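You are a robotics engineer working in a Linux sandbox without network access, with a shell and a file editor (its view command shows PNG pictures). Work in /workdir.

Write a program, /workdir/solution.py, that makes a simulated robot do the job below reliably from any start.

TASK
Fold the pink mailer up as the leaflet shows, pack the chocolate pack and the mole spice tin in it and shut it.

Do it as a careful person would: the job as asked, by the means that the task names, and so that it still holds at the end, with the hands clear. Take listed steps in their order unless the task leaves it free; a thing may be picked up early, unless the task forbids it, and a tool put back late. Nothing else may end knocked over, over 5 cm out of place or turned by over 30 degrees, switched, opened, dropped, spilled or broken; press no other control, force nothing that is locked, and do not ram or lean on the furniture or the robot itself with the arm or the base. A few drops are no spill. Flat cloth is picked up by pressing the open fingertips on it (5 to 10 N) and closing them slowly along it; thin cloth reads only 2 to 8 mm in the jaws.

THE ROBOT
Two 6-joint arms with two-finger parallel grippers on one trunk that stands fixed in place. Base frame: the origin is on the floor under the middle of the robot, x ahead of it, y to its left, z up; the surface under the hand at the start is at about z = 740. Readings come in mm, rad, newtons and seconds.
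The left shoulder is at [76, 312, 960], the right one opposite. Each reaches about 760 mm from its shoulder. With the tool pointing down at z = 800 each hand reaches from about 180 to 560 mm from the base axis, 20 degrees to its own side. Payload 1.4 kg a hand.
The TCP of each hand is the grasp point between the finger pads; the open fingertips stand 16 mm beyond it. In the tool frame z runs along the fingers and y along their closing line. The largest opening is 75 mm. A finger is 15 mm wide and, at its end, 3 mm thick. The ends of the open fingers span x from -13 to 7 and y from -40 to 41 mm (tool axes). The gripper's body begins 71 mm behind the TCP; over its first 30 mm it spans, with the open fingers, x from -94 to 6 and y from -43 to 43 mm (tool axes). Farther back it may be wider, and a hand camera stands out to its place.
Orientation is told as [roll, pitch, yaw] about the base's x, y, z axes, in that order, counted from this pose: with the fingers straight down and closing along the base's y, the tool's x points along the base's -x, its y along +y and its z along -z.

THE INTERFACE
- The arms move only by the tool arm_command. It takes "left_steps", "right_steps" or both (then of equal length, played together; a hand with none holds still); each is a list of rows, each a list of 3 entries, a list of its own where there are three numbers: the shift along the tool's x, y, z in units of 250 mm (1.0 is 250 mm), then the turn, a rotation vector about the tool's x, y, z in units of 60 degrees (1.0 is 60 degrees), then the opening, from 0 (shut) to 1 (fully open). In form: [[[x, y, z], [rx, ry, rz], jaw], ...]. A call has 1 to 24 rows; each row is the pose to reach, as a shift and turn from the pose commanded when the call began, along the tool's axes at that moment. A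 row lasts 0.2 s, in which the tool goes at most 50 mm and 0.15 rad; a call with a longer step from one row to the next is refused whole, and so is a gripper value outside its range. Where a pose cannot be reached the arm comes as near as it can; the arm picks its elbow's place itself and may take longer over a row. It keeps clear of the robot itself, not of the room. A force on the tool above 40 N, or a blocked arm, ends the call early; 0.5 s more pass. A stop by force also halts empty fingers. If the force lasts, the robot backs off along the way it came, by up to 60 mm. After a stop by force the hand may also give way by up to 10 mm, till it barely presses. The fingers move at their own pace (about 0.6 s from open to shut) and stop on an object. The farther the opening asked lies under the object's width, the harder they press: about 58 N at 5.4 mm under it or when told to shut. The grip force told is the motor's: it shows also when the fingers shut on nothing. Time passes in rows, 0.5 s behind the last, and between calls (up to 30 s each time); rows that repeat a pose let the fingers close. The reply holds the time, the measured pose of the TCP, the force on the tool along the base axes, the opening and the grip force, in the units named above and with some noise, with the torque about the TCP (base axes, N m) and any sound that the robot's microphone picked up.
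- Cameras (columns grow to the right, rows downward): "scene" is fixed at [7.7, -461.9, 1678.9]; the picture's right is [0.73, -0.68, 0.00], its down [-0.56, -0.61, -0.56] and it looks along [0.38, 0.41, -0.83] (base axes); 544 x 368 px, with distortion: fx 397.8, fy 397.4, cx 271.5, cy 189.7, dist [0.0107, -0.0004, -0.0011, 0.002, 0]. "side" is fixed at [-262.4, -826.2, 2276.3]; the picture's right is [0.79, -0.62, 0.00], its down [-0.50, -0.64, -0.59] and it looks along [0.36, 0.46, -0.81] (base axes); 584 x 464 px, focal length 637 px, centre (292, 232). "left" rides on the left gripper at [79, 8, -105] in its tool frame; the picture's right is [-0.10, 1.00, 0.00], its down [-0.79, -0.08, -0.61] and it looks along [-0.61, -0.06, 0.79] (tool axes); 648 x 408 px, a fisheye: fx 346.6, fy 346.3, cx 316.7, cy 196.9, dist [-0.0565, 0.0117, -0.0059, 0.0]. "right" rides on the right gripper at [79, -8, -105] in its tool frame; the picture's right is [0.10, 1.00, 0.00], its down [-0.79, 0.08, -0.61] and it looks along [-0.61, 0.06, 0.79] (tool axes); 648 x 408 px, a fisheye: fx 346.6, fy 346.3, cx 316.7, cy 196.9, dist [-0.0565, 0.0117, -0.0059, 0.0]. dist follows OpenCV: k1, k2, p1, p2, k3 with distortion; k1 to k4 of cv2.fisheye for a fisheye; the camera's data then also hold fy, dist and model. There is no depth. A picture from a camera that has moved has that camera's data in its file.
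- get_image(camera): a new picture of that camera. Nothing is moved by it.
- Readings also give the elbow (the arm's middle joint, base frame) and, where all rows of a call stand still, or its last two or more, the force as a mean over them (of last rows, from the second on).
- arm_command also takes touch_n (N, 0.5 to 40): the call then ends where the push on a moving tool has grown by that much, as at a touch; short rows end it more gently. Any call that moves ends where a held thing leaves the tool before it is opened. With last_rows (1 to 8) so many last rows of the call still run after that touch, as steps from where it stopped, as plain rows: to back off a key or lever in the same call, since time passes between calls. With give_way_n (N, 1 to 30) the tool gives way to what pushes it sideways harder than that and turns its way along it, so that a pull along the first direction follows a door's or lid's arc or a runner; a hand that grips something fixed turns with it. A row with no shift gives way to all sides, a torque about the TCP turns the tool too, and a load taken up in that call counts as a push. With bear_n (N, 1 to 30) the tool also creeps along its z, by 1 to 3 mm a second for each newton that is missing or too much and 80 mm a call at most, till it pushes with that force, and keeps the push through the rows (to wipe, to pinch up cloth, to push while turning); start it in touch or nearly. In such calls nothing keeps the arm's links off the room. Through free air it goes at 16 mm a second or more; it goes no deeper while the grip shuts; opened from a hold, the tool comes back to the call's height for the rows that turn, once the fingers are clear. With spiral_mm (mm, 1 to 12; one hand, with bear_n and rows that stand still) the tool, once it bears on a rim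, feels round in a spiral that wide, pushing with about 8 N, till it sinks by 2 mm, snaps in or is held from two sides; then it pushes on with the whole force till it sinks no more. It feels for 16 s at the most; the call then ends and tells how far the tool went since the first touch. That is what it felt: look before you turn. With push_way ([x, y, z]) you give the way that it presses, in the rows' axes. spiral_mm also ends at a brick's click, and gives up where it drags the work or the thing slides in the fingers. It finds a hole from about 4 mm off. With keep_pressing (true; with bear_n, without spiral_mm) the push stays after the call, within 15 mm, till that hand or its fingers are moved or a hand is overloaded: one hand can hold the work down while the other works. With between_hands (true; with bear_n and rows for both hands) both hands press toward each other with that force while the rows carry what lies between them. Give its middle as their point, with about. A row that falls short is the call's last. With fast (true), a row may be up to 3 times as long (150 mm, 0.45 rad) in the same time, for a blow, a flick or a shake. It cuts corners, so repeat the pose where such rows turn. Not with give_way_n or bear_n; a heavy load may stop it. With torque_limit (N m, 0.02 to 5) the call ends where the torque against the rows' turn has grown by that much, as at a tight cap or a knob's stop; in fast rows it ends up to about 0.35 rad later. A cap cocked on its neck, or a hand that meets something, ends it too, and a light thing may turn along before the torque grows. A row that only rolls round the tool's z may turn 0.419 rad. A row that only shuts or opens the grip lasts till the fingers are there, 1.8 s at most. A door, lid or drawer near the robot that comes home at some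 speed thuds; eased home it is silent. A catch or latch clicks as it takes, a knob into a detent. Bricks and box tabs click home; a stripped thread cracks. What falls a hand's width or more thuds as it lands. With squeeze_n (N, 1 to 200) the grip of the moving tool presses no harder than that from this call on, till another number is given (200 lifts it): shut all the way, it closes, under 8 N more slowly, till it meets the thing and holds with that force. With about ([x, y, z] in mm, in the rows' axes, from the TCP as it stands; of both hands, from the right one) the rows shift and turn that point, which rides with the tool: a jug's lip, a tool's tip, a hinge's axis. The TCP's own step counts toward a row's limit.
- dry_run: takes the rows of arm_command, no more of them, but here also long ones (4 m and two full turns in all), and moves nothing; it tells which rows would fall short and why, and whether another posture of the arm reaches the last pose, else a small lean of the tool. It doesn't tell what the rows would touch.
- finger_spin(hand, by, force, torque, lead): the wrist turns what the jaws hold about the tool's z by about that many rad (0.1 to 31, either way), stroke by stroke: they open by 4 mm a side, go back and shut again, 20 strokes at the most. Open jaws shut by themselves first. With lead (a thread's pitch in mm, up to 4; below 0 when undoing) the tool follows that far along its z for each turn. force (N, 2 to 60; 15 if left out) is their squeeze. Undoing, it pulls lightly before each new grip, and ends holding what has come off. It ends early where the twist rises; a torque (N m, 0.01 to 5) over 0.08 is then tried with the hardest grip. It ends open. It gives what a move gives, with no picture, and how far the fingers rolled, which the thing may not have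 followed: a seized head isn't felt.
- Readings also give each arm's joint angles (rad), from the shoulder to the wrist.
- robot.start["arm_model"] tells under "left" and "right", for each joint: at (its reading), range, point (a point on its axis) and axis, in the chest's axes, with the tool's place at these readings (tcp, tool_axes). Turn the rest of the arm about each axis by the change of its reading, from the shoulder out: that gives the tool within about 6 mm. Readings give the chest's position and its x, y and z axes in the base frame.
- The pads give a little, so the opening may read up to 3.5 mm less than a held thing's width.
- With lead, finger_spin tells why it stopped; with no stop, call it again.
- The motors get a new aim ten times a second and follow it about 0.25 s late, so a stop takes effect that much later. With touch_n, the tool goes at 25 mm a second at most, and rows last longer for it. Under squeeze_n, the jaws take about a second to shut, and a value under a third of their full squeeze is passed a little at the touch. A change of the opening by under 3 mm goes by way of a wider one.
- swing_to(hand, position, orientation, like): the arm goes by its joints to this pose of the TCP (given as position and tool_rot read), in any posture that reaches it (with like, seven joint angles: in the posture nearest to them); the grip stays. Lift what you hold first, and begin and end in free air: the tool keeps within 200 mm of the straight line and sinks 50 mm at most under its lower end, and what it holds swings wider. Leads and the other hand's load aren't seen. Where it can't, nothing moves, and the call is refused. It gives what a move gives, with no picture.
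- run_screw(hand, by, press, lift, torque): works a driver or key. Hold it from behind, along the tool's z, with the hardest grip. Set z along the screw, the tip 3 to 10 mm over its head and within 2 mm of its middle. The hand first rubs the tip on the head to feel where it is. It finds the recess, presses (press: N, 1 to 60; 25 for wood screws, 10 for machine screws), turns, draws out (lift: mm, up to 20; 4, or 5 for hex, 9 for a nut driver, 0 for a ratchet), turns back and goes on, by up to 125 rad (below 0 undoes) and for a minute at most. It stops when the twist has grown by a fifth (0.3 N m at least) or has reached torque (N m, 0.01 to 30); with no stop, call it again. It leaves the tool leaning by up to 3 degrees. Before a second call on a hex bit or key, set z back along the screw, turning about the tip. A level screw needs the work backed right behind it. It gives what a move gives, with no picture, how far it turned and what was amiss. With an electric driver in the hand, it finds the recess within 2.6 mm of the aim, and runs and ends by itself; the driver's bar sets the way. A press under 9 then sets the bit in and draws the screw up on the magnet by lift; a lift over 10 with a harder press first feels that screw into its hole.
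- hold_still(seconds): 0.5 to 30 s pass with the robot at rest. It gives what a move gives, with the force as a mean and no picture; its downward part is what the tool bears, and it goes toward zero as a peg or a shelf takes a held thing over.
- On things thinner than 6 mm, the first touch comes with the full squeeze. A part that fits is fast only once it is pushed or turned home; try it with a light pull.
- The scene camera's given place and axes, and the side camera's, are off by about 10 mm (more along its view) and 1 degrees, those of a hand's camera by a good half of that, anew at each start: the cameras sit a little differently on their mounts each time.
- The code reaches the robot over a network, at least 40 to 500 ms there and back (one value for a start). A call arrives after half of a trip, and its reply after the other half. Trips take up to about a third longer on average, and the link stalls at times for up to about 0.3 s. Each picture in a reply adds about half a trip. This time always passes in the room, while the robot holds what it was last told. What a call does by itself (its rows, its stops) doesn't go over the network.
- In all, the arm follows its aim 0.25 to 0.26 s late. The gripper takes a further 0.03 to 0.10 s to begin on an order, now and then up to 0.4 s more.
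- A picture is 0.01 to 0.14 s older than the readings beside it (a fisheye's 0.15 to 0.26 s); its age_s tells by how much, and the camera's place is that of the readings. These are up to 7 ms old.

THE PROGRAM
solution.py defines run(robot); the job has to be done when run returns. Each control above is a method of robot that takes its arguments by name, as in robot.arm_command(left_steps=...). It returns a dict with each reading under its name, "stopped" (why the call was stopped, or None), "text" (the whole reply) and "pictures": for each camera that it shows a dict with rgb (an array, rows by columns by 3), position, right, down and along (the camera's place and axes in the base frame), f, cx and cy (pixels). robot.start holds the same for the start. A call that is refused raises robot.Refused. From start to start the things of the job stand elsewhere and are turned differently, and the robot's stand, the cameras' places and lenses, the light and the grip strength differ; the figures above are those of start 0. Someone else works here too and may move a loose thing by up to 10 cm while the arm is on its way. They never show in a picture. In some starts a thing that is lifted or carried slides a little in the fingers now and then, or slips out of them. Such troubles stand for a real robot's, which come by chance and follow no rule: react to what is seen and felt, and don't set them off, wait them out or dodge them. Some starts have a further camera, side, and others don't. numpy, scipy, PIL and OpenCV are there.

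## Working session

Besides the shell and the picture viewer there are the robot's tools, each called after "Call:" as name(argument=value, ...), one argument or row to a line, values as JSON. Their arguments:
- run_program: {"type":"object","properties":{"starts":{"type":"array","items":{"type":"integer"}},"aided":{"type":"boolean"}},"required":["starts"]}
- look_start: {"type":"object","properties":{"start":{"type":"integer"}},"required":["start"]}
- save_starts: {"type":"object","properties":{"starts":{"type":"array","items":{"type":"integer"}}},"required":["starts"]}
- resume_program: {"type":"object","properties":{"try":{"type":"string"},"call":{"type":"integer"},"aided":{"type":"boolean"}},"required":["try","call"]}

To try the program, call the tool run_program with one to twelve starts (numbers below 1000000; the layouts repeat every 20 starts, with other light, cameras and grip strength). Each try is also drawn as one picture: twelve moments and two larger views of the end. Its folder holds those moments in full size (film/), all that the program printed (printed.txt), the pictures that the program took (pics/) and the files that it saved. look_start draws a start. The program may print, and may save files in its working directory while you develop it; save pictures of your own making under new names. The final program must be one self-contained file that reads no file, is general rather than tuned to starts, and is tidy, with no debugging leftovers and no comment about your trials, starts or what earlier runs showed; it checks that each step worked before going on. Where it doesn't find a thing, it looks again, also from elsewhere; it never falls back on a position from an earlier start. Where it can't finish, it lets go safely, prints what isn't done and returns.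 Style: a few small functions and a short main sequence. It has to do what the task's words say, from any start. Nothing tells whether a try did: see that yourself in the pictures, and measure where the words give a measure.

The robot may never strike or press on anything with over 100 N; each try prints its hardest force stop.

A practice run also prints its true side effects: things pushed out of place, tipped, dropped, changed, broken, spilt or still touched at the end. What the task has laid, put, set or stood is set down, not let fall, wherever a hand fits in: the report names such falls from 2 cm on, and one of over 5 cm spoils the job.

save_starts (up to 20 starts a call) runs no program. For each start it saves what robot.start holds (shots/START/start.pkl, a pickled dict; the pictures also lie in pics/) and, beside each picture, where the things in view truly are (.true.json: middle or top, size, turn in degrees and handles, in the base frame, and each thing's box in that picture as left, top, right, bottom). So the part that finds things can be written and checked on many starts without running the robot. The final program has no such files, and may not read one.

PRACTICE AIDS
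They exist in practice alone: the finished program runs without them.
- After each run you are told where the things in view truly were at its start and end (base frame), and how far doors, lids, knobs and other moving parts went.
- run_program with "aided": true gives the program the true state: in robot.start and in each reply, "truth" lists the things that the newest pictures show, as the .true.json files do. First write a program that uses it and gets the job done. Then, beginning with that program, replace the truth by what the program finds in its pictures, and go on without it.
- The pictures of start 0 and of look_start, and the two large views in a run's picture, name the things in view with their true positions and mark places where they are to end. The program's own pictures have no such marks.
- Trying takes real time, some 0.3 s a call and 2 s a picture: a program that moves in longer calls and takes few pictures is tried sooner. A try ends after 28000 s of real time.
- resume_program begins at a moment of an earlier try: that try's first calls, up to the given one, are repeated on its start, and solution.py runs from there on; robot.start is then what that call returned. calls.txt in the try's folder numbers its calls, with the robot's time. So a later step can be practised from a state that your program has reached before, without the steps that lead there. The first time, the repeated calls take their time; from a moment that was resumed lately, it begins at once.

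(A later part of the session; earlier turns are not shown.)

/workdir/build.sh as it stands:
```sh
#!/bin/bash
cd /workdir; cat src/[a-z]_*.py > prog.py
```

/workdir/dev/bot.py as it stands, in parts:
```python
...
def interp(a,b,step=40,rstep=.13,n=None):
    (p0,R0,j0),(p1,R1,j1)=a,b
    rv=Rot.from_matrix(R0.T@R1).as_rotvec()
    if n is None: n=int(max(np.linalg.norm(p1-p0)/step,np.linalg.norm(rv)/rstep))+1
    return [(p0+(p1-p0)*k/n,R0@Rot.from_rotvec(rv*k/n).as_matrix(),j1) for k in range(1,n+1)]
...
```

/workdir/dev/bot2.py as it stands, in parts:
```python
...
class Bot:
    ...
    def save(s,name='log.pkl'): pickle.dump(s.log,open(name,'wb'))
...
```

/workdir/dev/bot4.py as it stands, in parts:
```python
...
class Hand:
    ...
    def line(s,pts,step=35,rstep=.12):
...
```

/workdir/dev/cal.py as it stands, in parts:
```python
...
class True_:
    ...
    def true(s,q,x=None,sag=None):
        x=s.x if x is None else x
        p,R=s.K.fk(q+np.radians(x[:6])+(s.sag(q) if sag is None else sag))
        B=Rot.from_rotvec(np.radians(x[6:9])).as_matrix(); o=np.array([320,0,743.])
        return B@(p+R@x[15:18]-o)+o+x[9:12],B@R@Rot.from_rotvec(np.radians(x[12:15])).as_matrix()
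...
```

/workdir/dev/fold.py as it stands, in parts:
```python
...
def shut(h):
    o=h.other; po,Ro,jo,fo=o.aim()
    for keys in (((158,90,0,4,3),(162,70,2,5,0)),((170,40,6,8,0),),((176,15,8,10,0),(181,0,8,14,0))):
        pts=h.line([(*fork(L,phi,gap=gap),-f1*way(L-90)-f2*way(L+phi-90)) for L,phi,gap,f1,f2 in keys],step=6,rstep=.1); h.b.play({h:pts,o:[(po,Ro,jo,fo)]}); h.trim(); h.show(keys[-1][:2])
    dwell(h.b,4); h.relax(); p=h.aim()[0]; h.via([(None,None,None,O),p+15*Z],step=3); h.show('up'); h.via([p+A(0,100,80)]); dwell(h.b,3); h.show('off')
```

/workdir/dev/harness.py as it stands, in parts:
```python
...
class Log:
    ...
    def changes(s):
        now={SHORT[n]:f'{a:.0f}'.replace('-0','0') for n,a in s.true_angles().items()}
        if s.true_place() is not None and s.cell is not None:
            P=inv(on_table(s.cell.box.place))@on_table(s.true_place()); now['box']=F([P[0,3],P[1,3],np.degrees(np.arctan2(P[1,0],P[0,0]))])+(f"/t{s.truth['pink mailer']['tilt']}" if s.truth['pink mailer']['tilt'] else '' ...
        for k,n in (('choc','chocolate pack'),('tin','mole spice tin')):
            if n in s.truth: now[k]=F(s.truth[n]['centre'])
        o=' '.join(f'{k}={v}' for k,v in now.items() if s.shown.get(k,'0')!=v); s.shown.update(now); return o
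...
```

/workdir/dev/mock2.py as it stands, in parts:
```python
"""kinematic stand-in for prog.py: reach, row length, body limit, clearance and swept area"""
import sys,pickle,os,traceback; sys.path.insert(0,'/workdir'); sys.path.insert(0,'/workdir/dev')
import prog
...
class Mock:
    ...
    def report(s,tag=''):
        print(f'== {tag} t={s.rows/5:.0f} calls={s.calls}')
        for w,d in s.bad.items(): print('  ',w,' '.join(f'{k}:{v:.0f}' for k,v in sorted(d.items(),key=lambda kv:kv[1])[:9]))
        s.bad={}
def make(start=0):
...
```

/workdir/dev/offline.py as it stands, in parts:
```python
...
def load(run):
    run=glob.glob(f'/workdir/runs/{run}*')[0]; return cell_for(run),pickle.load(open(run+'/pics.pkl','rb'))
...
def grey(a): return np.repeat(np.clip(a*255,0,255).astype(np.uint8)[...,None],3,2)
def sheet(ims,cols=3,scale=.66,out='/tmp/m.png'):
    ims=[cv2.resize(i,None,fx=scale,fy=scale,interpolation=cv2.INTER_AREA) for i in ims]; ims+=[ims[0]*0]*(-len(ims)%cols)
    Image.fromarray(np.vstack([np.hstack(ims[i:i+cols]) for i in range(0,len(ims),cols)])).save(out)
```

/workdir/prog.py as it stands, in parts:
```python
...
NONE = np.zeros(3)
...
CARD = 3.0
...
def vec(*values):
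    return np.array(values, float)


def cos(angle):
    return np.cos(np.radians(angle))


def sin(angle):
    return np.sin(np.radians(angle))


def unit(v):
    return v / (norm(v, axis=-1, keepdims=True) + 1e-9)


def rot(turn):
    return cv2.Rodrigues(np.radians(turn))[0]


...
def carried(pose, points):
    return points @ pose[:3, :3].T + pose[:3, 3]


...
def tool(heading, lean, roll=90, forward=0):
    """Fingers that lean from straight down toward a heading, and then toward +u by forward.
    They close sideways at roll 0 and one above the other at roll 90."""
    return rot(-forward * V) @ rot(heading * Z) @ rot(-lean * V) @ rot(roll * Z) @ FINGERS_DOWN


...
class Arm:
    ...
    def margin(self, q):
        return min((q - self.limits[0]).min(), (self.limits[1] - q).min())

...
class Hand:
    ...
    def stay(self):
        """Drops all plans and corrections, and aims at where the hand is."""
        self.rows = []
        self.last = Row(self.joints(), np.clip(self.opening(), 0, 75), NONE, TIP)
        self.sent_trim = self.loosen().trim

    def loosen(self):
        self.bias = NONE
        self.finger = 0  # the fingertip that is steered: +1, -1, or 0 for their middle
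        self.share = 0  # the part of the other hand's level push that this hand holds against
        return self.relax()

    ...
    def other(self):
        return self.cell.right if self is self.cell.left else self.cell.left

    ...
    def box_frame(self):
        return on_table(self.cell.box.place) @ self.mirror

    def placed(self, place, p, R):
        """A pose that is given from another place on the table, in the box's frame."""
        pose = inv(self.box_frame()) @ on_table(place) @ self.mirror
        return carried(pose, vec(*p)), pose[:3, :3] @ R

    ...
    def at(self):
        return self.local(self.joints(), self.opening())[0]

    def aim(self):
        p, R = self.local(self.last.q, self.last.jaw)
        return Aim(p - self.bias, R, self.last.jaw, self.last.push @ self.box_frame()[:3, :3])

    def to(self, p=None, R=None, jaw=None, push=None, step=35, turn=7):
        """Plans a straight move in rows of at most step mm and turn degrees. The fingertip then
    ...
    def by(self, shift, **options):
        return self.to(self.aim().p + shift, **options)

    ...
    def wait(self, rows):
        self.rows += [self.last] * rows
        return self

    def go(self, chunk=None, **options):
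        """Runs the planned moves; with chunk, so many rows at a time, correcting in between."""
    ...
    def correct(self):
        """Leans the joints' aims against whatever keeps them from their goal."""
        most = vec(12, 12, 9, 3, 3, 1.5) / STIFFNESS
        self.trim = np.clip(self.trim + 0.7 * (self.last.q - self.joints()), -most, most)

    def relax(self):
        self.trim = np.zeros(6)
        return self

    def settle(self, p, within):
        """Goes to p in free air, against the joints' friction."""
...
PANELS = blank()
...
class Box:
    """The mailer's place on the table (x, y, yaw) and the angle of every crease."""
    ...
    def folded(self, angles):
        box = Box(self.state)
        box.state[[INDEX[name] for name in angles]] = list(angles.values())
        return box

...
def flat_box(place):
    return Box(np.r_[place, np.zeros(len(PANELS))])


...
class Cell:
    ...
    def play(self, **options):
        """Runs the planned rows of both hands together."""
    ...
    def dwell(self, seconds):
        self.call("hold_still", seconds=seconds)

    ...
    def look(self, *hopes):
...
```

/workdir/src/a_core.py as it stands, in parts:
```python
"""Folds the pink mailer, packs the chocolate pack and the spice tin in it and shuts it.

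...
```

```bash
cd /workdir; for r in 055 058 060 062 065; do echo "### $r"; cut -c1-140 runs/${r}_start0/out.txt | head -32; done
```

```text
### 055
under r -16.9,190.9,17.2 e 2,-1,-0 r0 F 1,1,-3 j0 BW=83 FW=85 LBE=89 LFE=89 LIW=96 LOW=90 LWT=83 RBE=97 RFE=89 RIW=1 ROW=11 RWT=22 box=2,-2,
159,74 r -14.0,156.7,76.3 e -1,1,-3 r1 F 4,2,-3 j0 FW=84 RIW=5 ROW=36 RWT=34
113,96 r -15.6,110.4,96.0 e 1,1,0 r0 F 3,1,-1 j0 RIW=6 ROW=65
85,95 r -16.6,83.9,93.7 e 2,-1,1 r0 F -3,2,4 j66 ROW=82 RWT=36
60,80 r -14.0,61.2,77.6 e -1,-3,2 r1 F -3,4,2 j43 RBE=100 RFE=104 RIW=9 ROW=91 RWT=60
54,70 r -14.1,54.9,68.2 e -1,-3,2 r0 F -2,2,4 j48 RBE=99 RFE=103 RWT=78
54,60 r -12.9,55.0,56.0 e -2,-3,4 r1 F -6,3,6 j46 RBE=97 RFE=95 RIW=22 RWT=88
58,44 r -12.2,57.2,45.1 e -3,-1,-1 r1 F 3,-2,-1 j39 RBE=94 RFE=90 RIW=45 ROW=90 RWT=87
65,27 r -13.6,66.2,27.5 e -1,-3,-0 r1 F 4,2,3 j24 RBE=93 RIW=71 RWT=88
straddle r -13.5,80.1,26.2 e -2,-3,-2 r1 F 3,0,2 j21 RIW=77 RWT=86 box=2,-2,1/-2/t0
shut r -13.1,85.8,28.4 e -2,-2,4 r1 F 4,-1,-8 j9 RBE=90 RIW=112 RWT=68 box=2,-2,2/-2/t0
49.7
  EXTRA ['heard: click']
slid r -19.3,89.9,17.3 e 4,-7,-3 r2 F -8,4,36 j9 RIW=99 RWT=82 box=2,-2,1/-2/t0
up r -40.9,84.8,85.1 e 1,-1,-0 r0 F 1,0,-2 j30 RBE=89 RFE=89 RIW=97
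MARK rside 261
frame [434.0, 4.0, 741.0] -2.0
MARK tray 263
### 058
lid r 49.9,-12.7,157.1 e -2,1,-4 r1 F 4,-3,7 j2 BW=85 LBE=89 LFE=89 LIW=96 LLW=9 LOW=90 LWT=83 lid=10 RBE=89 RWT=82 TF=2 box=4,2,1/-2/t0
wing l 75.7,121.1,120.9 e 1,-2,0 r0 F 5,1,-1 j0 
a=53 r=42 l 22.6,107.4,119.5 e 2,3,-1 r0 F 6,3,-2 j0 BW=86 LLW=50 box=4,2,1/-1/t0
a=100 r=42 l 10.2,73.4,117.5 e -0,1,-1 r0 F 3,2,-3 j0 FW=84 LLW=100 box=4,4,1/-1/t0
a=147 r=37 l 28.7,48.1,118.4 e -4,-3,-0 r1 F -1,1,-2 j0 BW=87 LLW=155 TF=1 box=5,6,1/-2/t0
top l 28.7,48.0,118.6 e -4,-3,-1 r1 F -0,0,-3 j0 LLW=156
 r 45.2,-17.5,156.6 e 3,6,-3 r1 F -2,5,2 j2 
a=67 r=42 l 16.5,98.6,115.8 e -2,-1,1 r1 F -4,-1,2 j0 LLW=91 lid=9 box=5,6,2/-2/t0
off l 14.5,167.2,137.0 e 0,0,-0 r0 F -4,-2,1 j0 
dropped r 47.8,200.8,162.9 e 2,-2,2 r1 F 6,-2,0 j50 lid=2 ROW=90 box=2,6,1/-1/t0
MARK lwing 280
frame [436.0, 10.0, 741.0] -1.0
lid l 48.4,-9.2,152.1 e -0,0,1 r0 F 6,-3,1 j2 lid=9 RIW=97 box=6,-2,3/-1/t1
wing r 76.4,118.0,120.7 e 1,-1,1 r0 F 7,1,-3 j0 lid=8 RFE=89 box=5,-1,3/-1/t1
a=57 r=40 r 22.8,104.3,118.9 e 2,3,-1 r1 F 8,2,-2 j0 lid=7 RLW=40 box=-6,-1,2/-2/t1
a=102 r=40 r 12.8,72.3,117.0 e -3,-1,-1 r1 F 5,4,-1 j0 RLW=108 box=-6,-1,2/-1/t1
a=148 r=41 r 26.8,44.4,119.2 e -2,-1,-1 r1 F 2,0,-1 j0 lid=8 RLW=168 box=-2,-7,3/0/t1
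top r 26.9,44.5,119.1 e -2,-2,-1 r1 F -3,2,-0 j0 
 l 41.1,-15.2,152.4 e 7,6,1 r1 F 5,0,2 j2 
a=67 r=41 r 17.3,98.1,116.7 e -3,-3,0 r1 F -4,-0,1 j0 lid=6 RLW=99 box=4,-4,4/0/t3
off r 14.4,166.5,134.2 e 0,-1,3 r0 F -1,-1,-3 j0 
dropped l 49.5,201.9,163.2 e 0,-1,2 r1 F 5,-1,1 j50 lid=2 box=1,-4,1/-1/t0
MARK wings 297
### 060
frame [437.0, 6.0, 741.0] -1.0
back r 60.1,0.5,46.6 e 2,-2,1 r0 F 10,-0,-3 j0 BW=87 LBE=89 LIW=96 LLW=91 LOW=90 LWT=83 lid=2 RBE=89 RIW=97 RLW=99 ROW=90 RWT=82 box=0,0,1/-
flap l 56.8,16.4,190.2 e -1,-1,-1 r1 F -6,1,1 j2 TF=1 box=2,-2,2/-1/t0
30 l 53.9,17.6,188.0 e -1,-2,-2 r0 F 3,-2,3 j2 TF=28 box=1,-2,4/-1/t3
59 l 48.0,16.4,179.2 e -2,-1,-1 r0 F 2,-1,1 j2 TF=58 box=1,-2,6/-1/t5
85 l 41.4,17.0,168.1 e 1,-1,0 r0 F -2,0,2 j2 lid=1 TF=84 box=0,-2,5/-1/t3
 r 58.9,-2.4,46.9 e 3,1,1 r1 F 5,0,-1 j0 
let go l 34.5,74.9,245.3 e -0,-0,2 r0 F 0,-0,-3 j0 lid=0 TF=40 box=4,-4,1/-1/t0
MARK prefold 309
(105, 60) l -7.6,13.9,165.8 e 2,-3,9 r2 F 6,-0,-0 j0 LLW=90 lid=3 TF=45 box=-61,-6,1/5/t0
(120, 85) l -20.0,4.4,160.4 e -11,6,-19 r5 F 1,4,12 j0 BW=88 lid=10 box=-62,-14,1/5/t0
(133, 105) l -23.7,24.6,101.6 e -17,-14,9 r7 F 0,0,2 j0 FW=84 LFE=89 lid=39 box=-59,-20,1/9/t0
(147, 109) l -36.1,13.6,87.6 e -11,-3,-3 r3 F 1,-0,2 j0 lid=45 box=-65,-25,1/9/t0
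(157, 104) l -42.3,8.3,76.0 e -11,3,-9 r3 F 1,2,5 j0 BW=89 lid=51 box=-76,-28,1/10/t0
 r 60.1,-2.6,50.6 e 2,1,-3 r1 F -5,1,2 j0 
MARK tucked 315
### 062
frame [441.0, 2.0, 741.0] -1.0
rim r -18.0,84.2,62.6 e 3,1,1 r1 F -1,1,22 j0 BW=87 FW=84 LLW=91 LWT=83 RBE=90 RFE=90 RIW=86 RLW=99 ROW=90 RWT=93 TF=40 box=0,0,1/-1/t0
MARK rim 314
(105, 60) l -6.5,-28.1,171.6 e 1,-1,3 r0 F 5,-2,2 j0 BW=91 FW=85 lid=12 RIW=85 RWT=94 TF=64
(120, 85) l -28.6,-26.6,138.8 e -3,-3,2 r1 F 1,-2,4 j0 lid=18 TF=101
(133, 105) l -21.0,-31.1,125.7 e -20,2,-15 r6 F -2,1,10 j0 BW=89 LWT=82 lid=22 RBE=91 TF=116
  EXTRA ['stopped in row 6 (left hand): the force on the tool passed its limit at 40 N (the readings are from after the stop); the commanded
RuntimeError('stopped') ['body:5', 'tuck:186', 'play:97']
### 065
(100, 38) l 27.9,5.0,165.4 e 1,2,1 r1 F 7,-0,-0 j75 BW=91 FW=85 LLW=91 LWT=82 lid=8 RBE=90 RFE=90 RIW=85 RLW=99 ROW=90 RWT=94 TF=40 box=0,0,
(125, 75) l -16.4,26.7,130.9 e 2,-1,2 r1 F 2,-2,2 j55 LIW=97 lid=34 TF=76
(140, 110) l -19.4,38.5,107.3 e -4,-0,-3 r1 F -1,-3,2 j46 LFE=89 lid=45 TF=116 box=-0,1,1/-1/t0
(156, 106) l -27.7,41.4,87.4 e -5,1,-5 r2 F -2,-2,3 j51 LLW=90 lid=59 TF=114
MARK tucked 319
(162, 70) l -47.7,38.1,78.7 e 2,0,1 r1 F -2,1,3 j59 lid=71 TF=101
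(170, 40) l -61.1,37.2,70.0 e 8,-4,6 r3 F -2,1,3 j65 lid=84 TF=94
(181, 0) l -50.6,29.4,66.2 e -3,-4,5 r2 F -4,1,7 j66 lid=92 TF=88
up l -53.3,25.3,84.4 e -0,0,2 r0 F -1,-1,-3 j66 lid=91
off l -52.7,126.8,148.8 e -1,-1,2 r0 F -0,-0,-1 j66 
free r -17.4,85.7,108.0 e 2,-0,0 r1 F 7,-2,-1 j0 RFE=89
MARK shut 328
```

```bash
cd /workdir; cat > src/d_moves.py <<'EOF'


# ---------------------------------------------------------------- basic moves

ON_RIM = vec(-15, 85.5, 66), tool(-90, 28)
Key = namedtuple("Key", "angle radius gap heading lean inward jaw", defaults=(0, 0))


def hold(hand, p, R, force, height=70):
    """Presses the shut fingertips on the base at p."""
    p = vec(*p, CARD + 0.5)
    hand.loosen().to(p + height * Z, R, 0).to(p + 9 * Z).to(p, step=3).to(push=-force * Z).go()
    hand.share = 0.8


def hold_rim(hand):
    """Presses the shut fingertips on top of a side wall, which also seats it."""
    p, R = ON_RIM
    hand.loosen().to(p + 50 * V + 40 * Z, R, 0).to(p + 12 * Z).go()
    hand.settle(p + 5 * Z, (3, 0.8, 1)).to(p, step=3).to(push=-25 * Z).go()
    hand.share = 0.6


def release(hand, z=80):
    p = hand.aim().p
    hand.loosen().to(p, push=NONE).by(8 * Z).to((*p[:2], z), step=25).go()


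def drag(cell, goal):
    """Both hands press on the side walls and slide the mailer to a place on the table."""
    start, square, grips = cell.box.place, (0, 0, 0), {}
    turn = (goal[2] - start[2] + 180) % 360 - 180
    goal = vec(*goal[:2], start[2] + np.clip(turn, -45, 45))
    for hand in cell.hands:
        p, R = vec(-8, 122, CARD + 0.5), hand.placed(square, NONE, tool(-90, 30, 0))[1]
        p[0] += np.clip(250 - carried(hand.box_frame(), p)[0], 0, 50)  # keeps the hand off the trunk
        if cell.box[hand.name + " outer"] > 60:
            p, R = ON_RIM
        hand.loosen().to(p + 70 * Z, R, 0).to(p + 9 * Z).to(p, step=3).to(push=-7 * Z)
        grips[hand] = p
    cell.play()
    places = np.linspace(start, goal, int(norm((goal - start) * (1, 1, 2.2)) / 8) + 3)
    for hand, p in grips.items():
        path = [hand.placed(place, p, np.eye(3))[0] for place in places]
        for a, b in zip(path, path[1:]):
            hand.to(b, push=4.5 * unit(b - a) - 7 * Z)
    cell.play()
    cell.box = Box(np.r_[goal, cell.box.state[3:]])
    for hand in cell.hands:
        hand.to(push=NONE).by(8 * Z).by(15 * V + 50 * Z)
    cell.play()


def springback(angle):
    return np.interp(angle, [0, 25, 46, 82, 129], [0, 24, 29, 45, 58])


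class Crease:
    """A fold line through a point. Its panel lies along flat at first and along up at 90 degrees."""

    def __init__(self, at, flat, up, stiffness):
        self.at, self.flat, self.up, self.stiffness = vec(*at), flat, up, stiffness  # N mm a degree

    def way(self, angle):
        return cos(angle) * self.flat + sin(angle) * self.up

    def point(self, angle, radius, gap=0):
        """A point at a radius from the crease and a gap behind the panel."""
        return self.at + radius * self.way(angle) - gap * self.way(angle + 90)


def key_at(keys, angle):
    columns = np.transpose([Key(*key) for key in keys])
    return Key(angle, *(np.interp(angle, columns[0], column) for column in columns[1:]))


def key_pose(crease, keys, angle):
    key = key_at(keys, angle)
    return crease.point(angle, key.radius, key.gap), tool(key.heading, key.lean)


def fold(hand, crease, keys, angles, rest=0, dwell=4, step=6):
    """A fingertip swings a panel from the first angle to the second, holds it there while the
    crease sets, and lets it spring back up to the third. The keys say how it lies behind the panel."""
    first, top, last = angles
    for angle in np.linspace(first, top, int((top - first) / step) + 2)[1:]:
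        key = key_at(keys, angle)
        force = crease.stiffness * np.clip(angle - rest, 0, springback(angle)) / key.radius
        push = (force + 1.5) * crease.way(angle + 90) - force * key.inward * crease.way(angle)
        hand.to(*key_pose(crease, keys, angle), key.jaw, push)
    hand.go(chunk=3)
    hand.cell.dwell(dwell)
    hand.relax()
    for angle in np.linspace(top, last, int((top - last) / 12) + 2)[1:]:
        hand.to(*key_pose(crease, keys, angle), push=push * max(0, 1 - (top - angle) / 40))
    hand.go()


def scoop(hand, R, path):
    """Lifts an edge that lies flat: the lower fingertip slides into it from the side and follows its path."""
    edge, hand.finger = path[0], 1
    hand.to(edge + 12 * V + 45 * Z, R, 75).to(edge + 12 * V + 7 * Z).go()
    hand.settle(edge + 12 * V + 2 * Z, (2, 1.5, 0.6)).to(edge + 12 * V).to(edge, step=2.5).go()
    for i, p in enumerate(path[1:]):
        hand.to(p, step=2.5 if i < 2 else 6)
    hand.go()


def slide_under(hand, p, R, way):
    """The lower fingertip slides along the table, under a raised ear, to p."""
    hand.finger = 1
    hand.to(p - 75 * way + 8 * Z, R, 75, step=10).go()
    hand.settle(p - 68 * way + 0.3 * Z, (2, 2, 0.5)).to(p - 24 * way, step=8).to(p, step=4).go()
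EOF
cat > src/e_folds.py <<'EOF'


# ---------------------------------------------------------------- the tray
# Every step gives the creases that it moves, and where they should come to rest.

BACK = Crease((51.5, 68, 1.5), U, Z, 12)
FRONT = Crease((-51.5, 70, 1.5), -U, Z, 13)
BACK_KEYS = [(14, 100, 6, -78, 70, 0.3), (45, 100, 6, -85, 72, 0.3), (75, 95, 6, -95, 72, 0.3),
             (100, 90, 6, -99, 70, 0.3), (125, 87, 6, -100, 68, 0.3), (145, 85, 6, -100, 66, 0.3)]
FRONT_KEYS = [(4, 48, 2, -62, 66, 0.3, 75), (25, 49, 2, -62, 66, 0.5, 75), (50, 50, 4, -62, 66, 0.6, 75),
              (75, 50, 6, -60, 64, 0.5, 55), (100, 50, 7, -58, 58, 0.3, 35), (125, 50, 5, -56, 52, 0.1, 20),
              (148, 50, 4, -55, 50, 0, 10)]
ON_BASE = (-5, 25), tool(-90, 22, forward=25)


def raise_ear(hand, u, heading, top):
    """Bends a flat ear up a little, so that a finger can get under its wall."""
    ear = Crease((u, 80, 1.5), V, Z, 0)
    scoop(hand, tool(heading, 60), [ear.point(angle, 47) for angle in np.linspace(0, top, 8)])
    hand.to((u, 140, 30), step=8).go()


def start_back_wall(cell):
    hand, holder = cell.hands
    hold(holder, (0, 5), tool(-90, 20, 0), 25)
    if cell.box["left back ear"] < 9:
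        raise_ear(hand, 82, -90, 40)
    way = rot(-80 * Z) @ U
    slide_under(hand, vec(94, 72, 3.2), tool(-80, 68), way)
    fold(hand, Crease((51.5, 74, 1.5), U, Z, 13), [(5, 42, 2, -80, 68, 0, 75)], (5, 62, 18), dwell=1, step=4)
    hand.by(15 * Z - 75 * way, step=20).by(50 * Z).go()
    release(holder)
    return {"back": 26, "left back ear": 14}


def swing_back_wall(hand, top, dwell):
    """The shut fingers go behind the lid from the side and swing it up with the back wall."""
    rest = hand.cell.box["back"]
    first = max(14, rest - 24)
    p, R = key_pose(BACK, BACK_KEYS, first)
    hand.loosen().to((40, 220, 110), tool(-80, 65), 0).to(p + 100 * V - 20 * U + 15 * Z, R).to(p + 80 * V - 14 * U)
    hand.to(p, step=20).go()
    fold(hand, BACK, BACK_KEYS, (first, top, 62), rest, dwell)
    hand.to((105, 170, 105), tool(-82, 70)).to((40, 225, 110)).go()


def fold_back_wall(cell, top):
    hand, holder = cell.hands
    hold(holder, (-22, -10), tool(0, 51, -90), 24, height=35)
    swing_back_wall(hand, top, 6)
    release(holder, 40)
    holder.to((-25, 110, 80), tool(-90, 30, 0)).go()
    return {"back": 84}


def swing_front_wall(hand, top, dwell):
    """The shut fingers go behind the raised front wall and swing it on."""
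    rest, keys = hand.cell.box["front"], [(*key[:4], min(key[4], 62), key[5]) for key in FRONT_KEYS]
    first = max(12, rest - 28)
    p, R = key_pose(FRONT, keys, first)
    hand.loosen().to((-90, 190, 90), R, 0).to(p + 85 * V).to(p, step=20).go()
    fold(hand, FRONT, keys, (first, top, 60), rest, dwell)
    hand.to((-90, 170, 65)).by(20 * V + 30 * Z).go()


def fold_front_wall(cell, top):
    hand, holder = cell.hands
    hold(holder, (18, -10), tool(-90, 35, 0, 6), 22)
    if cell.box["front"] > 25:
        swing_front_wall(hand, top, 5)
    else:
        if max(cell.box["left front ear"], cell.box["front"]) < 9:
            raise_ear(hand, -78, -98, 38)
        slide_under(hand, vec(-99, 70, 3.2), tool(-62, 66), -V)
        fold(hand, FRONT, FRONT_KEYS, (4, top, 65), cell.box["front"], 5, step=5)
        hand.to((-90, 160, 60), jaw=0).by(20 * V + 30 * Z).go()
    release(holder)
    return {"front": 85, "left front ear": 5}


def fold_ear(hand, end, top):
    """Folds the front ear (end -1) or the back ear (end 1) in."""
    crease = Crease((end * 52.5, 85, 15), V, -end * U, 3.6)
    keys = [(-20, 34, 11, -72, 55), (50, 34, 7, -72, 55), (100, 34, 4, -72, 55), (150, 34, 5, -72, 52)]
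    if end > 0:
        keys = [(-20, 34, 7, -95, 55), (50, 34, 6, -95, 55), (100, 34, 4, -85, 55), (150, 34, 5, -62, 55)]
    p, R = key_pose(crease, keys, -20)
    p = p + 6 * end * U
    hand.loosen().to(p + 50 * V + 40 * Z, R, 0).to(p).go()
    fold(hand, crease, keys, (-20, top, 75), step=8)
    hand.by(45 * V + 20 * Z).to((0, 190, 55)).go()


def fold_ears(hand, top):
    ears = {hand.name + " front ear": -1, hand.name + " back ear": 1}
    hold(hand.other, *ON_BASE, 20, height=85)
    for name, end in ears.items():
        if hand.cell.box[name] < 82:
            fold_ear(hand, end, top)
    release(hand.other, 90)
    return dict.fromkeys(ears, 90)


def inner_wall_point(outer, top, radius):
    """A point on the inner wall, with the outer wall at one angle and the two top creases together at another."""
    side = Crease((0, 88.2, 1.5), V, Z, 0)
    return side.point(outer, 63.1) + 6.8 * side.way(outer + top / 2) + radius * side.way(outer + top)


def start_side(hand):
    hold(hand.other, *ON_BASE, 22, height=85)
    angles = [0, 1.5, 3, 5, 10, 15, 21, 27, 33, 40]
    scoop(hand, tool(-90, 60), [inner_wall_point(angle, 1.1 * angle, 56) - 25 * U for angle in angles])
    hand.to((-25, 235, 50), step=20).by(15 * V + 40 * Z).go()
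    release(hand.other, 90)
    return {hand.name + " outer": 10, hand.name + " rim": 21}


def roll_side(hand):
    """The upper finger rolls the inner wall over the ears while the lower one backs the outer wall.
    Then they shut round both walls and slide down till the tab clicks into its slot."""
    def reach(*keys):
        for v, z, lean, jaw, push_v, push_z in keys:
            hand.to((-15, v, z), tool(-90, lean, forward=25), jaw, (0, push_v, push_z), step=9, turn=4.6)

    hold(hand.other, *ON_BASE, 22, height=85)
    hand.loosen().to((-15, 250, 70), tool(-90, 62, forward=25), 0).to((-15, 245, 26)).to((-15, 190, 16), step=15).go()
    hand.finger = -1
    reach((159, 74, 56, 0, -3, 1), (113, 96, 48, 0, -4, -1), (85, 95, 46, 66, -3, -3), (60, 80, 44, 43, -2, -4))
    hand.go(chunk=3).other.share = 0
    reach((54, 70, 40, 48, 0, -5), (54, 60, 38, 47, 0, -7), (58, 44, 24, 36, 3, -5), (65, 27, 6, 26, 3, -3))
    hand.go(chunk=3).loosen()
    reach((79, 24, 0, 23, 0, 0))
    hand.go()
    reach((82, 26.5, 0, 17, 0, 0), (84, 29, 0, 12.5, 0, 0), (85, 31, 0, 8.3, 0, 0), (85, 32, 0, 8.3, 0, 0))
    hand.go()
    try:
        hand.to((-15, 85, 28), push=-18 * Z).to((-15, 85, 14), step=3).go()
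    except Setback:  # the walls have come home hard
        hand.stay()
    hand.to(hand.at(), push=NONE).to(jaw=30).wait(1).to((-40, 85, 85)).go()
    release(hand.other, 90)
    return {hand.name + " outer": 90, hand.name + " rim": 84, hand.name + " inner": 96}


# ---------------------------------------------------------------- the lid

LID = Crease((53, 0, 64.5), U, Z, 0)
LID_LENGTH = 99.6


def fold_wing(hand, top):
    """The other hand pinches the lid from above while this one folds its wing."""
    holder, upright = hand.other, rot(-7 * V)

    def on_lid(v, height):
        return vec(59, 0, 64) + upright @ vec(0, v, height)

    p = on_lid(-10, 94)
    holder.loosen().to((30, 200, 172), tool(-90, 20, 0, 7), 75).to((78, 130, 172)).to((78, -2, 172))
    holder.to(p + 24 * U, step=15).to(p, jaw=0, step=8).wait(2).go()
    crease = Crease(on_lid(76.7, 58), V, upright @ -U, 5.5)
    keys = [(-20, 42, 10, -86, 62), (50, 42, 6, -86, 62), (100, 42, 4, -76, 65), (145, 42, 4, -55, 65)]
    start, R = key_pose(crease, keys, -20)
    hand.loosen().to((40, 200, 130), R, 0).to(start + 45 * V + 10 * Z).to(start).go()
    fold(hand, crease, keys, (-20, top, 70), step=8)
    hand.by(70 * V + 20 * Z).go()
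    holder.to(jaw=50).wait(1).by((8, 8, 16)).to((60, 130, 172)).to((30, 200, 170)).go()
    return {hand.name + " wing": 93}


def fold_flap(cell, top):
    """Pinches the flap and turns it forward. It must stay springy, since it holds the lid shut."""
    def pose(lid, flap):
        return LID.point(lid, LID_LENGTH) + 25 * LID.way(lid + flap) + vec(3, 15, 0), tool(-90, 35, 0, lid + flap - 90)

    hand, holder = cell.hands
    hold_rim(holder)
    p, R = pose(90, 0)
    hand.loosen().to((50, 200, 190), R, 60).to(p + 60 * V + 10 * Z).to(p, step=15).to(jaw=0).wait(3).go()
    for flap in np.linspace(0, top, 18)[1:]:
        lid = 90 - min(6, flap / 7)
        hand.to(*pose(lid, flap), push=0.106 * springback(flap) * LID.way(lid - 90))
    hand.go(chunk=6)
    cell.dwell(3)
    for flap in np.linspace(top, 40, 8)[1:]:
        hand.relax().to(*pose(86, flap), push=NONE)
    hand.to(jaw=40).wait(1).by(-50 * hand.aim().R[:, 2]).by((10, 30, 30), jaw=0).go()
    release(holder, 110)
    return {"flap": 40}


def fork(lid, flap, gap, on_lid, on_flap):
    """The pose, opening and push with which one fingertip bears on the lid and one on the flap."""
    outside_lid, outside_flap = LID.way(lid - 90), LID.way(lid + flap - 90)
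    first = LID.point(lid, LID_LENGTH - 25, 1.5)
    span = LID.point(lid, LID_LENGTH) + 40 * LID.way(lid + flap) + (1.5 + gap) * outside_flap - first
    along = vec(0, -sin(50), -cos(50))
    span[1] = -span @ along / along[1]
    R = np.c_[np.cross(along, unit(span)), -unit(span), along]
    if R[:, 0] @ (outside_lid + outside_flap) > 0:
        R = R @ rot(180 * Z)
    push = -on_lid * outside_lid - on_flap * outside_flap
    return first + span / 2 + 30 * V - 4 * R[:, 0], R, min(norm(span), 75), push


def shut_lid(cell):
    """Swings the lid down, tucks the flap in behind the front wall and presses the lid home."""
    hand, holder = cell.hands
    hold_rim(holder)
    p, R, jaw, _ = fork(82, 35, 3, 0, 0)
    hand.loosen().to(p + (8, 90, 30), R, jaw).to(p + 8 * U, step=20).to(p).go()
    for keys in ([(100, 38, 3, 3, 0)], [(115, 50, 0, 2, 1), (125, 75, 0, 1, 5)], [(133, 100, 0, 3, 8), (140, 110, 0, 4, 8)],
                 [(147, 110, 0, 4, 8), (156, 106, 0, 4, 8)], [(158, 90, 0, 4, 3), (162, 70, 2, 5, 0)],
                 [(170, 40, 6, 8, 0)], [(176, 15, 8, 10, 0), (181, 0, 8, 14, 0)]):
        for key in keys:
            hand.to(*fork(*key), step=6, turn=5.7)
        hand.go().correct()
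    cell.dwell(4)
    hand.relax().to(push=NONE).by(15 * Z, step=3).by((0, 100, 80)).go()
    release(holder, 110)
    return {"lid": 90, "flap": 88, "back": 90}
EOF
./build.sh; cat > /tmp/k.py <<'EOF'
import sys; sys.path.insert(0,'/workdir/dev')
from mock2 import *
import prog as P
m,c=make(0)
def do(f,*a,**k):
    try:
        h=f(*a,**k)
    except Exception as e:
        import traceback; traceback.print_exc(limit=-3); h=None
    if h: c.box=c.box.folded(h)
    c.look(); m.report(f.__name__)
c.look(); m.report('look'); m.low=[]
L,R=c.hands
do(P.start_back_wall,c); do(P.drag,c,(385,0,0)); do(P.fold_back_wall,c,145); do(P.drag,c,(435,0,0)); do(P.fold_front_wall,c,148)
for h in c.hands: do(P.fold_ears,h,152)
for h in c.hands: do(P.start_side,h); do(P.roll_side,h)
for h in c.hands: do(P.fold_wing,h,145)
do(P.fold_flap,c,85); do(P.shut_lid,c)
pickle.dump(np.concatenate(m.low),open('/tmp/low.pkl','wb'))
EOF
time python3 /tmp/k.py
```

```text
== look t=3 calls=1
== start_back_wall t=41 calls=19
== drag t=53 calls=23
== fold_back_wall t=92 calls=39
   fold_back_wall>swing_back_wall lfing-/left wing:-11 lfing+/left wing:1
   fold_back_wall>swing_back_wall>fold lfing+/left wing:-11 lfing-/left wing:-11
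== drag t=104 calls=43
   drag rrail/right wing:-16 lrail/left wing:-16 rrack/right wing:-8 lrack/left wing:-8 lfing+/left back ear:-6 rfing-/right wing:-6 lfing+/left wing:-6 rmotor/right wing:-4 lmotor/left wing:-4
== fold_front_wall t=153 calls=66
   fold_front_wall>hold rrack/lid:2 rrack/back:2
   fold_front_wall>release rrack/lid:2 rrack/back:2
== fold_ears t=201 calls=91
   fold_ears>fold_ear>fold lfing+/left back ear:-10 lfing-/left back ear:-9 lfing+/left front ear:-8 lrack/left front ear:-6 lrack/left wing:-3 lfing-/left front ear:0 lrail/left wing:1
== fold_ears t=248 calls=116
   fold_ears>hold lrack/left front ear:-4 lrail/left front ear:2
   fold_ears>fold_ear>fold rrack/right front ear:-6 rfing+/right back ear:-5 rfing-/right back ear:-5 rfing-/right front ear:-4 rrack/right wing:-3 rrail/right wing:1 rfing+/right front ear:2
   fold_ears>release lrack/left front ear:-4 lrail/left front ear:2
== start_side t=271 calls=125
   start_side>hold rrack/right front ear:-4 rrail/right front ear:2
   start_side>release rrack/right front ear:-4 rrail/right front ear:2
== roll_side t=307 calls=146
   roll_side>hold rrack/right front ear:-4 rrail/right front ear:2
   roll_side lfing-/front:-10 lfing-/left front ear:-6 lfing-/left inner:-3 lfing+/left inner:-2 lcam/table:-0 lfing+/left front ear:2
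   roll_side>release rrack/right front ear:-4 rrail/right front ear:2
== start_side t=330 calls=155
   start_side>hold lrack/left rim:-8 lrack/left inner:-7 lrack/left outer:-7 lrack/left front ear:-4 lrail/left rim:-0 lrail/left outer:1 lrail/left inner:1 lfing+/left rim:1 lfing+/left inner:2
   start_side>release lrack/left rim:-8 lrack/left inner:-7 lrack/left outer:-7 lrack/left front ear:-4 lrail/left rim:-0 lrail/left outer:1 lrail/left inner:1 lfing+/left rim:1 lfing+/left inner:2
== roll_side t=365 calls=176
   roll_side>hold lrack/left rim:-8 lrack/left inner:-7 lrack/left outer:-7 lrack/left front ear:-4 lrail/left rim:-0 lrail/left outer:1 lrail/left inner:1 lfing+/left rim:1 lfing+/left inner:2
   roll_side rfing+/front:-10 rfing+/right front ear:-6 rfing+/right inner:-3 rfing-/right inner:-2 rcam/table:-0 rfing-/right front ear:2
   roll_side>release lrack/left rim:-8 lrack/left inner:-7 lrack/left outer:-7 lrack/left front ear:-4 lrail/left rim:-0 lrail/left outer:1 lrail/left inner:1 lfing+/left rim:1 lfing+/left inner:2
== fold_wing t=374 calls=178
   look>rest rfing-/flap:-8
== fold_wing t=382 calls=180
   look>rest lfing+/flap:-8
== fold_flap t=412 calls=191
   fold_flap>hold_rim rrail/right wing:2
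   fold_flap>release rrail/right wing:2
== shut_lid t=448 calls=205
   shut_lid>hold_rim rrail/right wing:2
   shut_lid lfing+/flap:-13 lfing+/lid:-6 lrack/flap:-3
   shut_lid>release rrail/right wing:2Traceback (most recent call last):
  File "/workdir/prog.py", line 234, in joints_for
    return self.arm.joints_for(self.box_frame() @ frame(p - R @ self.tip(jaw), R) @ self.mirror, near)
           ~~~~~~~~~~~~~~~~~~~^^^^^^^^^^^^^^^^^^^^^^^^^^^^^^^^^^^^^^^^^^^^^^^^^^^^^^^^^^^^^^^^^^^^^^^^
  File "/workdir/prog.py", line 167, in joints_for
    q = self.solve(inv(base) @ pose @ inv(end), near + self.errors[:6]) - self.errors[:6]
        ~~~~~~~~~~^^^^^^^^^^^^^^^^^^^^^^^^^^^^^^^^^^^^^^^^^^^^^^^^^^^^^
  File "/workdir/prog.py", line 147, in solve
    raise Setback("a pose is out of reach")
prog.Setback: a pose is out of reach
Traceback (most recent call last):
  File "/workdir/prog.py", line 234, in joints_for
    return self.arm.joints_for(self.box_frame() @ frame(p - R @ self.tip(jaw), R) @ self.mirror, near)
           ~~~~~~~~~~~~~~~~~~~^^^^^^^^^^^^^^^^^^^^^^^^^^^^^^^^^^^^^^^^^^^^^^^^^^^^^^^^^^^^^^^^^^^^^^^^
  File "/workdir/prog.py", line 167, in joints_for
    q = self.solve(inv(base) @ pose @ inv(end), near + self.errors[:6]) - self.errors[:6]
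        ~~~~~~~~~~^^^^^^^^^^^^^^^^^^^^^^^^^^^^^^^^^^^^^^^^^^^^^^^^^^^^^
  File "/workdir/prog.py", line 147, in solve
    raise Setback("a pose is out of reach")
prog.Setback: a pose is out of reach

real	0m8.183s
user	0m8.244s
sys	0m0.064s
```

```bash
cd /workdir; cat > /tmp/k2.py <<'EOF'
import sys; sys.path.insert(0,'/workdir/dev')
from mock2 import *
import prog as P
m,c=make(0)
c.box=flat_box((435,0,0)); c.look(); L,R=c.hands
print(L.arm.limits)
for p in ((30,200,172),(50,200,168),(30,150,172),(78,130,172),(78,130,168),(78,-2,172),(72,-10,157),(48,-10,157)):
    for ln in (20,28):
        c.rest()
        try: R.to(p,tool(-90,ln,0,7),75); print(p,ln,R.last.q, R.arm.margin(R.last.q))
        except Setback as e: print(p,ln,e,R.last.q)
        R.stay()
EOF
python3 /tmp/k2.py
```

```text
[[-148.  -88.    2.  -88.    2. -118.]
 [ 173.  118.  175.   88.  178.  118.]]
(30, 200, 172) 20 [ 12.   23.2  87.   57.9  71.8 -77.4] 30.13213951869278
(30, 200, 172) 28 [  8.2  22.4  89.1  56.4  63.2 -80.8] 31.570531090756084
(50, 200, 168) 20 [ 11.5  27.8  81.1  59.3  71.7 -78. ] 28.701110114365477
(50, 200, 168) 28 [  7.8  27.1  83.3  57.8  63.1 -81.3] 30.1833776810764
(30, 150, 172) 20 [ 19.   25.7  83.5  56.7  73.3 -70.3] 31.34802119855368
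(30, 150, 172) 28 [ 15.4  23.8  87.4  53.3  64.8 -73.1] 34.67870636109722
(78, 130, 172) 20 [ 19.4  38.6  63.1  63.9  73.4 -69.9] 24.117062323177528
(78, 130, 172) 28 [ 16.2  36.   68.5  59.4  65.  -72.2] 28.551740977809608
(78, 130, 168) 20 [ 19.4  38.6  64.1  63.   73.4 -69.9] 25.038521127494185
(78, 130, 168) 28 [ 16.2  36.1  69.4  58.6  65.  -72.2] 29.44005515984292
(78, -2, 172) 20 a pose is out of reach [ 32.6  57.   30.8  74.9  76.5 -50.2]
(78, -2, 172) 28 [ 30.9  50.8  43.5  63.7  69.5 -57.1] 24.259292622336936
(72, -10, 157) 20 [ 34.5  59.2  29.6  72.9  77.4 -54.8] 15.140910059189736
(72, -10, 157) 28 [ 32.   49.5  49.3  58.8  70.  -56. ] 29.16586694043123
(48, -10, 157) 20 [ 36.1  49.2  48.4  63.8  77.9 -53.3] 24.238243740927764
(48, -10, 157) 28 [ 33.5  42.7  61.3  53.1  70.5 -54.5] 34.92056711486617
```

```bash
cd /workdir; sed -i 's/p = on_lid(-10, 94)/p = on_lid(-10, 96)/; s/to((30, 200, 172), tool(-90, 20, 0, 7), 75).to((78, 130, 172)).to((78, -2, 172))/to((30, 200, 172), tool(-90, 25, 0, 7), 75).to((72, 130, 172)).to((72, -2, 172))/; s/holder.to(p + 24 \* U, step=15)/holder.to(p + 20 * U, step=15)/' src/e_folds.py; ./build.sh; cat > /tmp/k2.py <<'EOF'
import sys; sys.path.insert(0,'/workdir/dev')
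from mock2 import *
import prog as P
m,c=make(0)
def rep(tag):
    m.bad={w:{k:v for k,v in d.items() if any(s in k for s in('J','body','leaf','other','table'))} for w,d in m.bad.items()}; m.bad={w:d for w,d in m.bad.items() if d}; m.report(tag)
for x in (395,405,415,425,435,450):
  for y,yaw in ((0,0),):
    c.box=flat_box((x,y,yaw)).folded({'back':85}); c.look(); L,R=c.hands; m.bad={}
    try:
        P.fold_front_wall(c,148); c.look(); P.swing_front_wall(L,100,1); P.swing_back_wall(L,100,1); c.look(); P.fold_ears(L,152); P.start_side(L); P.roll_side(L);  P.fold_wing(L,145); P.fold_flap(c,85); P.shut_lid(c)
    except Setback as e: print(e,[f.name for f in traceback.extract_tb(e.__traceback__)]); [h.stay() for h in c.hands]
    rep(str(x))
EOF
python3 /tmp/k2.py
```

```text
== 395 t=271 calls=128
   fold_front_wall>slide_under lcam/body:-18 lJ4:-0 lstalk/body:3
   fold_front_wall>slide_under>settle lcam/body:-18 lstalk/body:3
   fold_front_wall>fold lcam/body:-19 lJ4:1 lstalk/body:2
   fold_front_wall lcam/body:-12
   swing_front_wall lcam/body:-24 lstalk/body:-3 lJ4:2
   swing_front_wall>fold lcam/body:-24 lstalk/body:-2 lJ4:2
   roll_side lcam/table:-0
   fold_wing rfing+/other:6
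== 405 t=543 calls=256
   fold_front_wall>slide_under lcam/body:-8 lJ4:3
   fold_front_wall>slide_under>settle lcam/body:-8
   fold_front_wall>fold lcam/body:-9
   fold_front_wall lcam/body:-8
   swing_front_wall lcam/body:-14
   swing_front_wall>fold lcam/body:-14
   roll_side lcam/table:-0
   fold_wing rfing+/other:6
== 415 t=814 calls=384
   fold_front_wall>slide_under lcam/body:2
   fold_front_wall>slide_under>settle lcam/body:2
   fold_front_wall>fold lcam/body:1
   fold_front_wall lcam/body:2
   swing_front_wall lcam/body:-4
   swing_front_wall>fold lcam/body:-4
   roll_side lcam/table:-0
   fold_wing rfing+/other:6
== 425 t=1086 calls=512
   roll_side lcam/table:-0
   fold_wing rfing+/other:6
== 435 t=1357 calls=640
   roll_side lcam/table:-0
   fold_wing rfing+/other:6
a pose is out of reach ['<module>', 'swing_back_wall', 'to', 'joints_for', 'joints_for', 'solve']
== 450 t=1425 calls=673
```

```bash
cd /workdir; sed -i 's/tool(-90, 62, forward=25), 0).to((-15, 245, 26))/tool(-90, 60, forward=18), 0).to((-15, 245, 26))/' src/e_folds.py; ./build.sh; sed -i 's/(435,0,0)/(430,0,0)/' /tmp/k.py; python3 /tmp/k.py | grep -E "J[0-9]|body|leaf|other|table|^==" | cut -c1-150 | tail -22; cat > /tmp/k3.py <<'EOF'
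import sys; sys.path.insert(0,'/workdir/dev')
from mock2 import *
import json,glob
from PIL import Image
low=pickle.load(open('/tmp/low.pkl','rb'))
im=np.full((650,1100,3),255,np.uint8)
px=lambda p:(int(550-p[1]),int(780-p[0]))
for x0 in (340,430):
    for n,p in PANELS.items():
        if x0==430 and ('lid' in n or 'flap' in n or 'wing' in n or 'back' in n): continue
        cv2.polylines(im,[np.int32([px(q+(x0,0)) for q in p.corners])],True,(255,100,200))
for p in low[::3]: cv2.circle(im,px(p),1,(0,0,255),-1)
for s in range(20):
    T={}
    for f in glob.glob(f'/workdir/shots/{s}/pics/*.true.json'):
        d=json.load(open(f)); d=d if isinstance(d,list) else d.get('things',d)
        for t in d: T[t['name']]=t
    if s==0: print([(k,{a:b for a,b in v.items() if a in('centre','size','yaw','top')}) for k,v in T.items() if 'mailer' not in k])
    c=T['chocolate pack']; r=cv2.boxPoints(((c['centre'][0],c['centre'][1]),tuple(c['size'][:2]),c['yaw'])); cv2.polylines(im,[np.int32([px(q) for q in r])],True,(200,150,0)); cv2.putText(im,str(s),px(c['centre']),0,.4,(0,0,0))
    c=T['mole spice tin']; cv2.circle(im,px(c['centre']),27,(255,0,0)); cv2.putText(im,str(s),px(c['centre']),0,.4,(0,0,0))
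    o=[(k,np.round(v.get('centre',v.get('top'))).tolist()) for k,v in T.items() if 'mailer' not in k and 'choc' not in k and 'tin' not in k]
    print(s,np.round(T['pink mailer']['centre'][:2]),round(T['pink mailer']['yaw']+90),np.round(T['chocolate pack']['centre'][:2]),T['chocolate pack']['yaw'],np.round(T['mole spice tin']['centre'][:2]),o)
for x in range(200,800,100): cv2.putText(im,str(x),px((x,540)),0,.4,(0,0,0)); cv2.line(im,px((x,550)),px((x,-550)),(220,220,220))
for y in range(-500,600,100): cv2.putText(im,str(y),px((140,y)),0,.4,(0,0,0)); cv2.line(im,px((130,y)),px((780,y)),(220,220,220))
Image.fromarray(im).save('/tmp/m.png')
EOF
python3 /tmp/k3.py
```

```text
== look t=3 calls=1
== start_back_wall t=41 calls=19
== drag t=53 calls=23
== fold_back_wall t=92 calls=39
== drag t=104 calls=43
== fold_front_wall t=153 calls=66
== fold_ears t=200 calls=91
== fold_ears t=248 calls=116
== start_side t=271 calls=125
== roll_side t=306 calls=146
== start_side t=330 calls=155
== roll_side t=365 calls=176
== fold_wing t=397 calls=190
== fold_wing t=430 calls=204
== fold_flap t=460 calls=215
== shut_lid t=496 calls=229
[('chocolate pack', {'centre': [591.0, 195.0, 750.0], 'size': [85.0, 48.0, 20.0], 'yaw': -7.0}), ('mole spice tin', {'centre': [509.0, -191.0, 750.0], 'size': [55.0, 55.0, 20.0], 'yaw': -144.0}), ('masa trough', {'centre': [531.0, -632.0, 752.0], 'size': [158.0, 187.0, 24.0], 'yaw': -82.0}), ('crank grip', {'centre': [705.0, -535.0, 767.0], 'size': [26.0, 26.0, 55.0], 'yaw': -90.0})]
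0 [318.  10.] -2 [591. 195.] -7.0 [ 509. -191.] [('masa trough', [531.0, -632.0, 752.0]), ('crank grip', [705.0, -535.0, 767.0])]
1 [354.  82.] -3 [542. 261.] -45.0 [ 488. -272.] []
2 [336. 191.] -24 [547. 422.] -157.0 [ 462. -102.] []
3 [392. -38.] -39 [357. 235.] 42.0 [ 637. -273.] []
4 [348.  -1.] -10 [493. 284.] 46.0 [ 489. -240.] []
5 [377. 174.] -35 [672. 305.] 140.0 [ 556. -166.] [('masa trough', [581.0, -582.0, 752.0])]
6 [286. 159.] 9 [521. 312.] -81.0 [ 430. -193.] []
7 [296.  87.] 12 [460. 300.] 25.0 [ 625. -255.] []
8 [275.  62.] 15 [454. 324.] -133.0 [ 499. -179.] []
9 [298. -34.] 28 [520. 227.] -29.0 [ 571. -192.] [('masa trough', [531.0, -632.0, 752.0])]
10 [401.  97.] -14 [565. 362.] 110.0 [ 466. -138.] [('masa trough', [631.0, -582.0, 752.0])]
11 [322.  80.] 25 [463. 318.] -155.0 [ 417. -225.] []
12 [298. 223.] 27 [496. 452.] 172.0 [416. -69.] []
13 [ 328. -140.] 16 [453. 203.] 58.0 [ 558. -345.] []
14 [340.  68.] -1 [599. 174.] -7.0 [ 492. -245.] [('masa trough', [581.0, -682.0, 752.0])]
15 [270.  -3.] 36 [471. 317.] 20.0 [ 342. -289.] []
16 [317.  11.] 8 [565. 230.] 110.0 [ 509. -176.] [('masa trough', [581.0, -682.0, 752.0])]
17 [377.  90.] 12 [558. 370.] -118.0 [ 464. -211.] [('masa trough', [581.0, -582.0, 752.0]), ('crank grip', [755.0, -485.0, 767.0])]
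18 [309.  75.] -13 [464. 222.] -88.0 [ 475. -247.] []
19 [359.  41.] -10 [512. 325.] 13.0 [ 571. -147.] [('masa trough', [581.0, -582.0, 752.0])]
```

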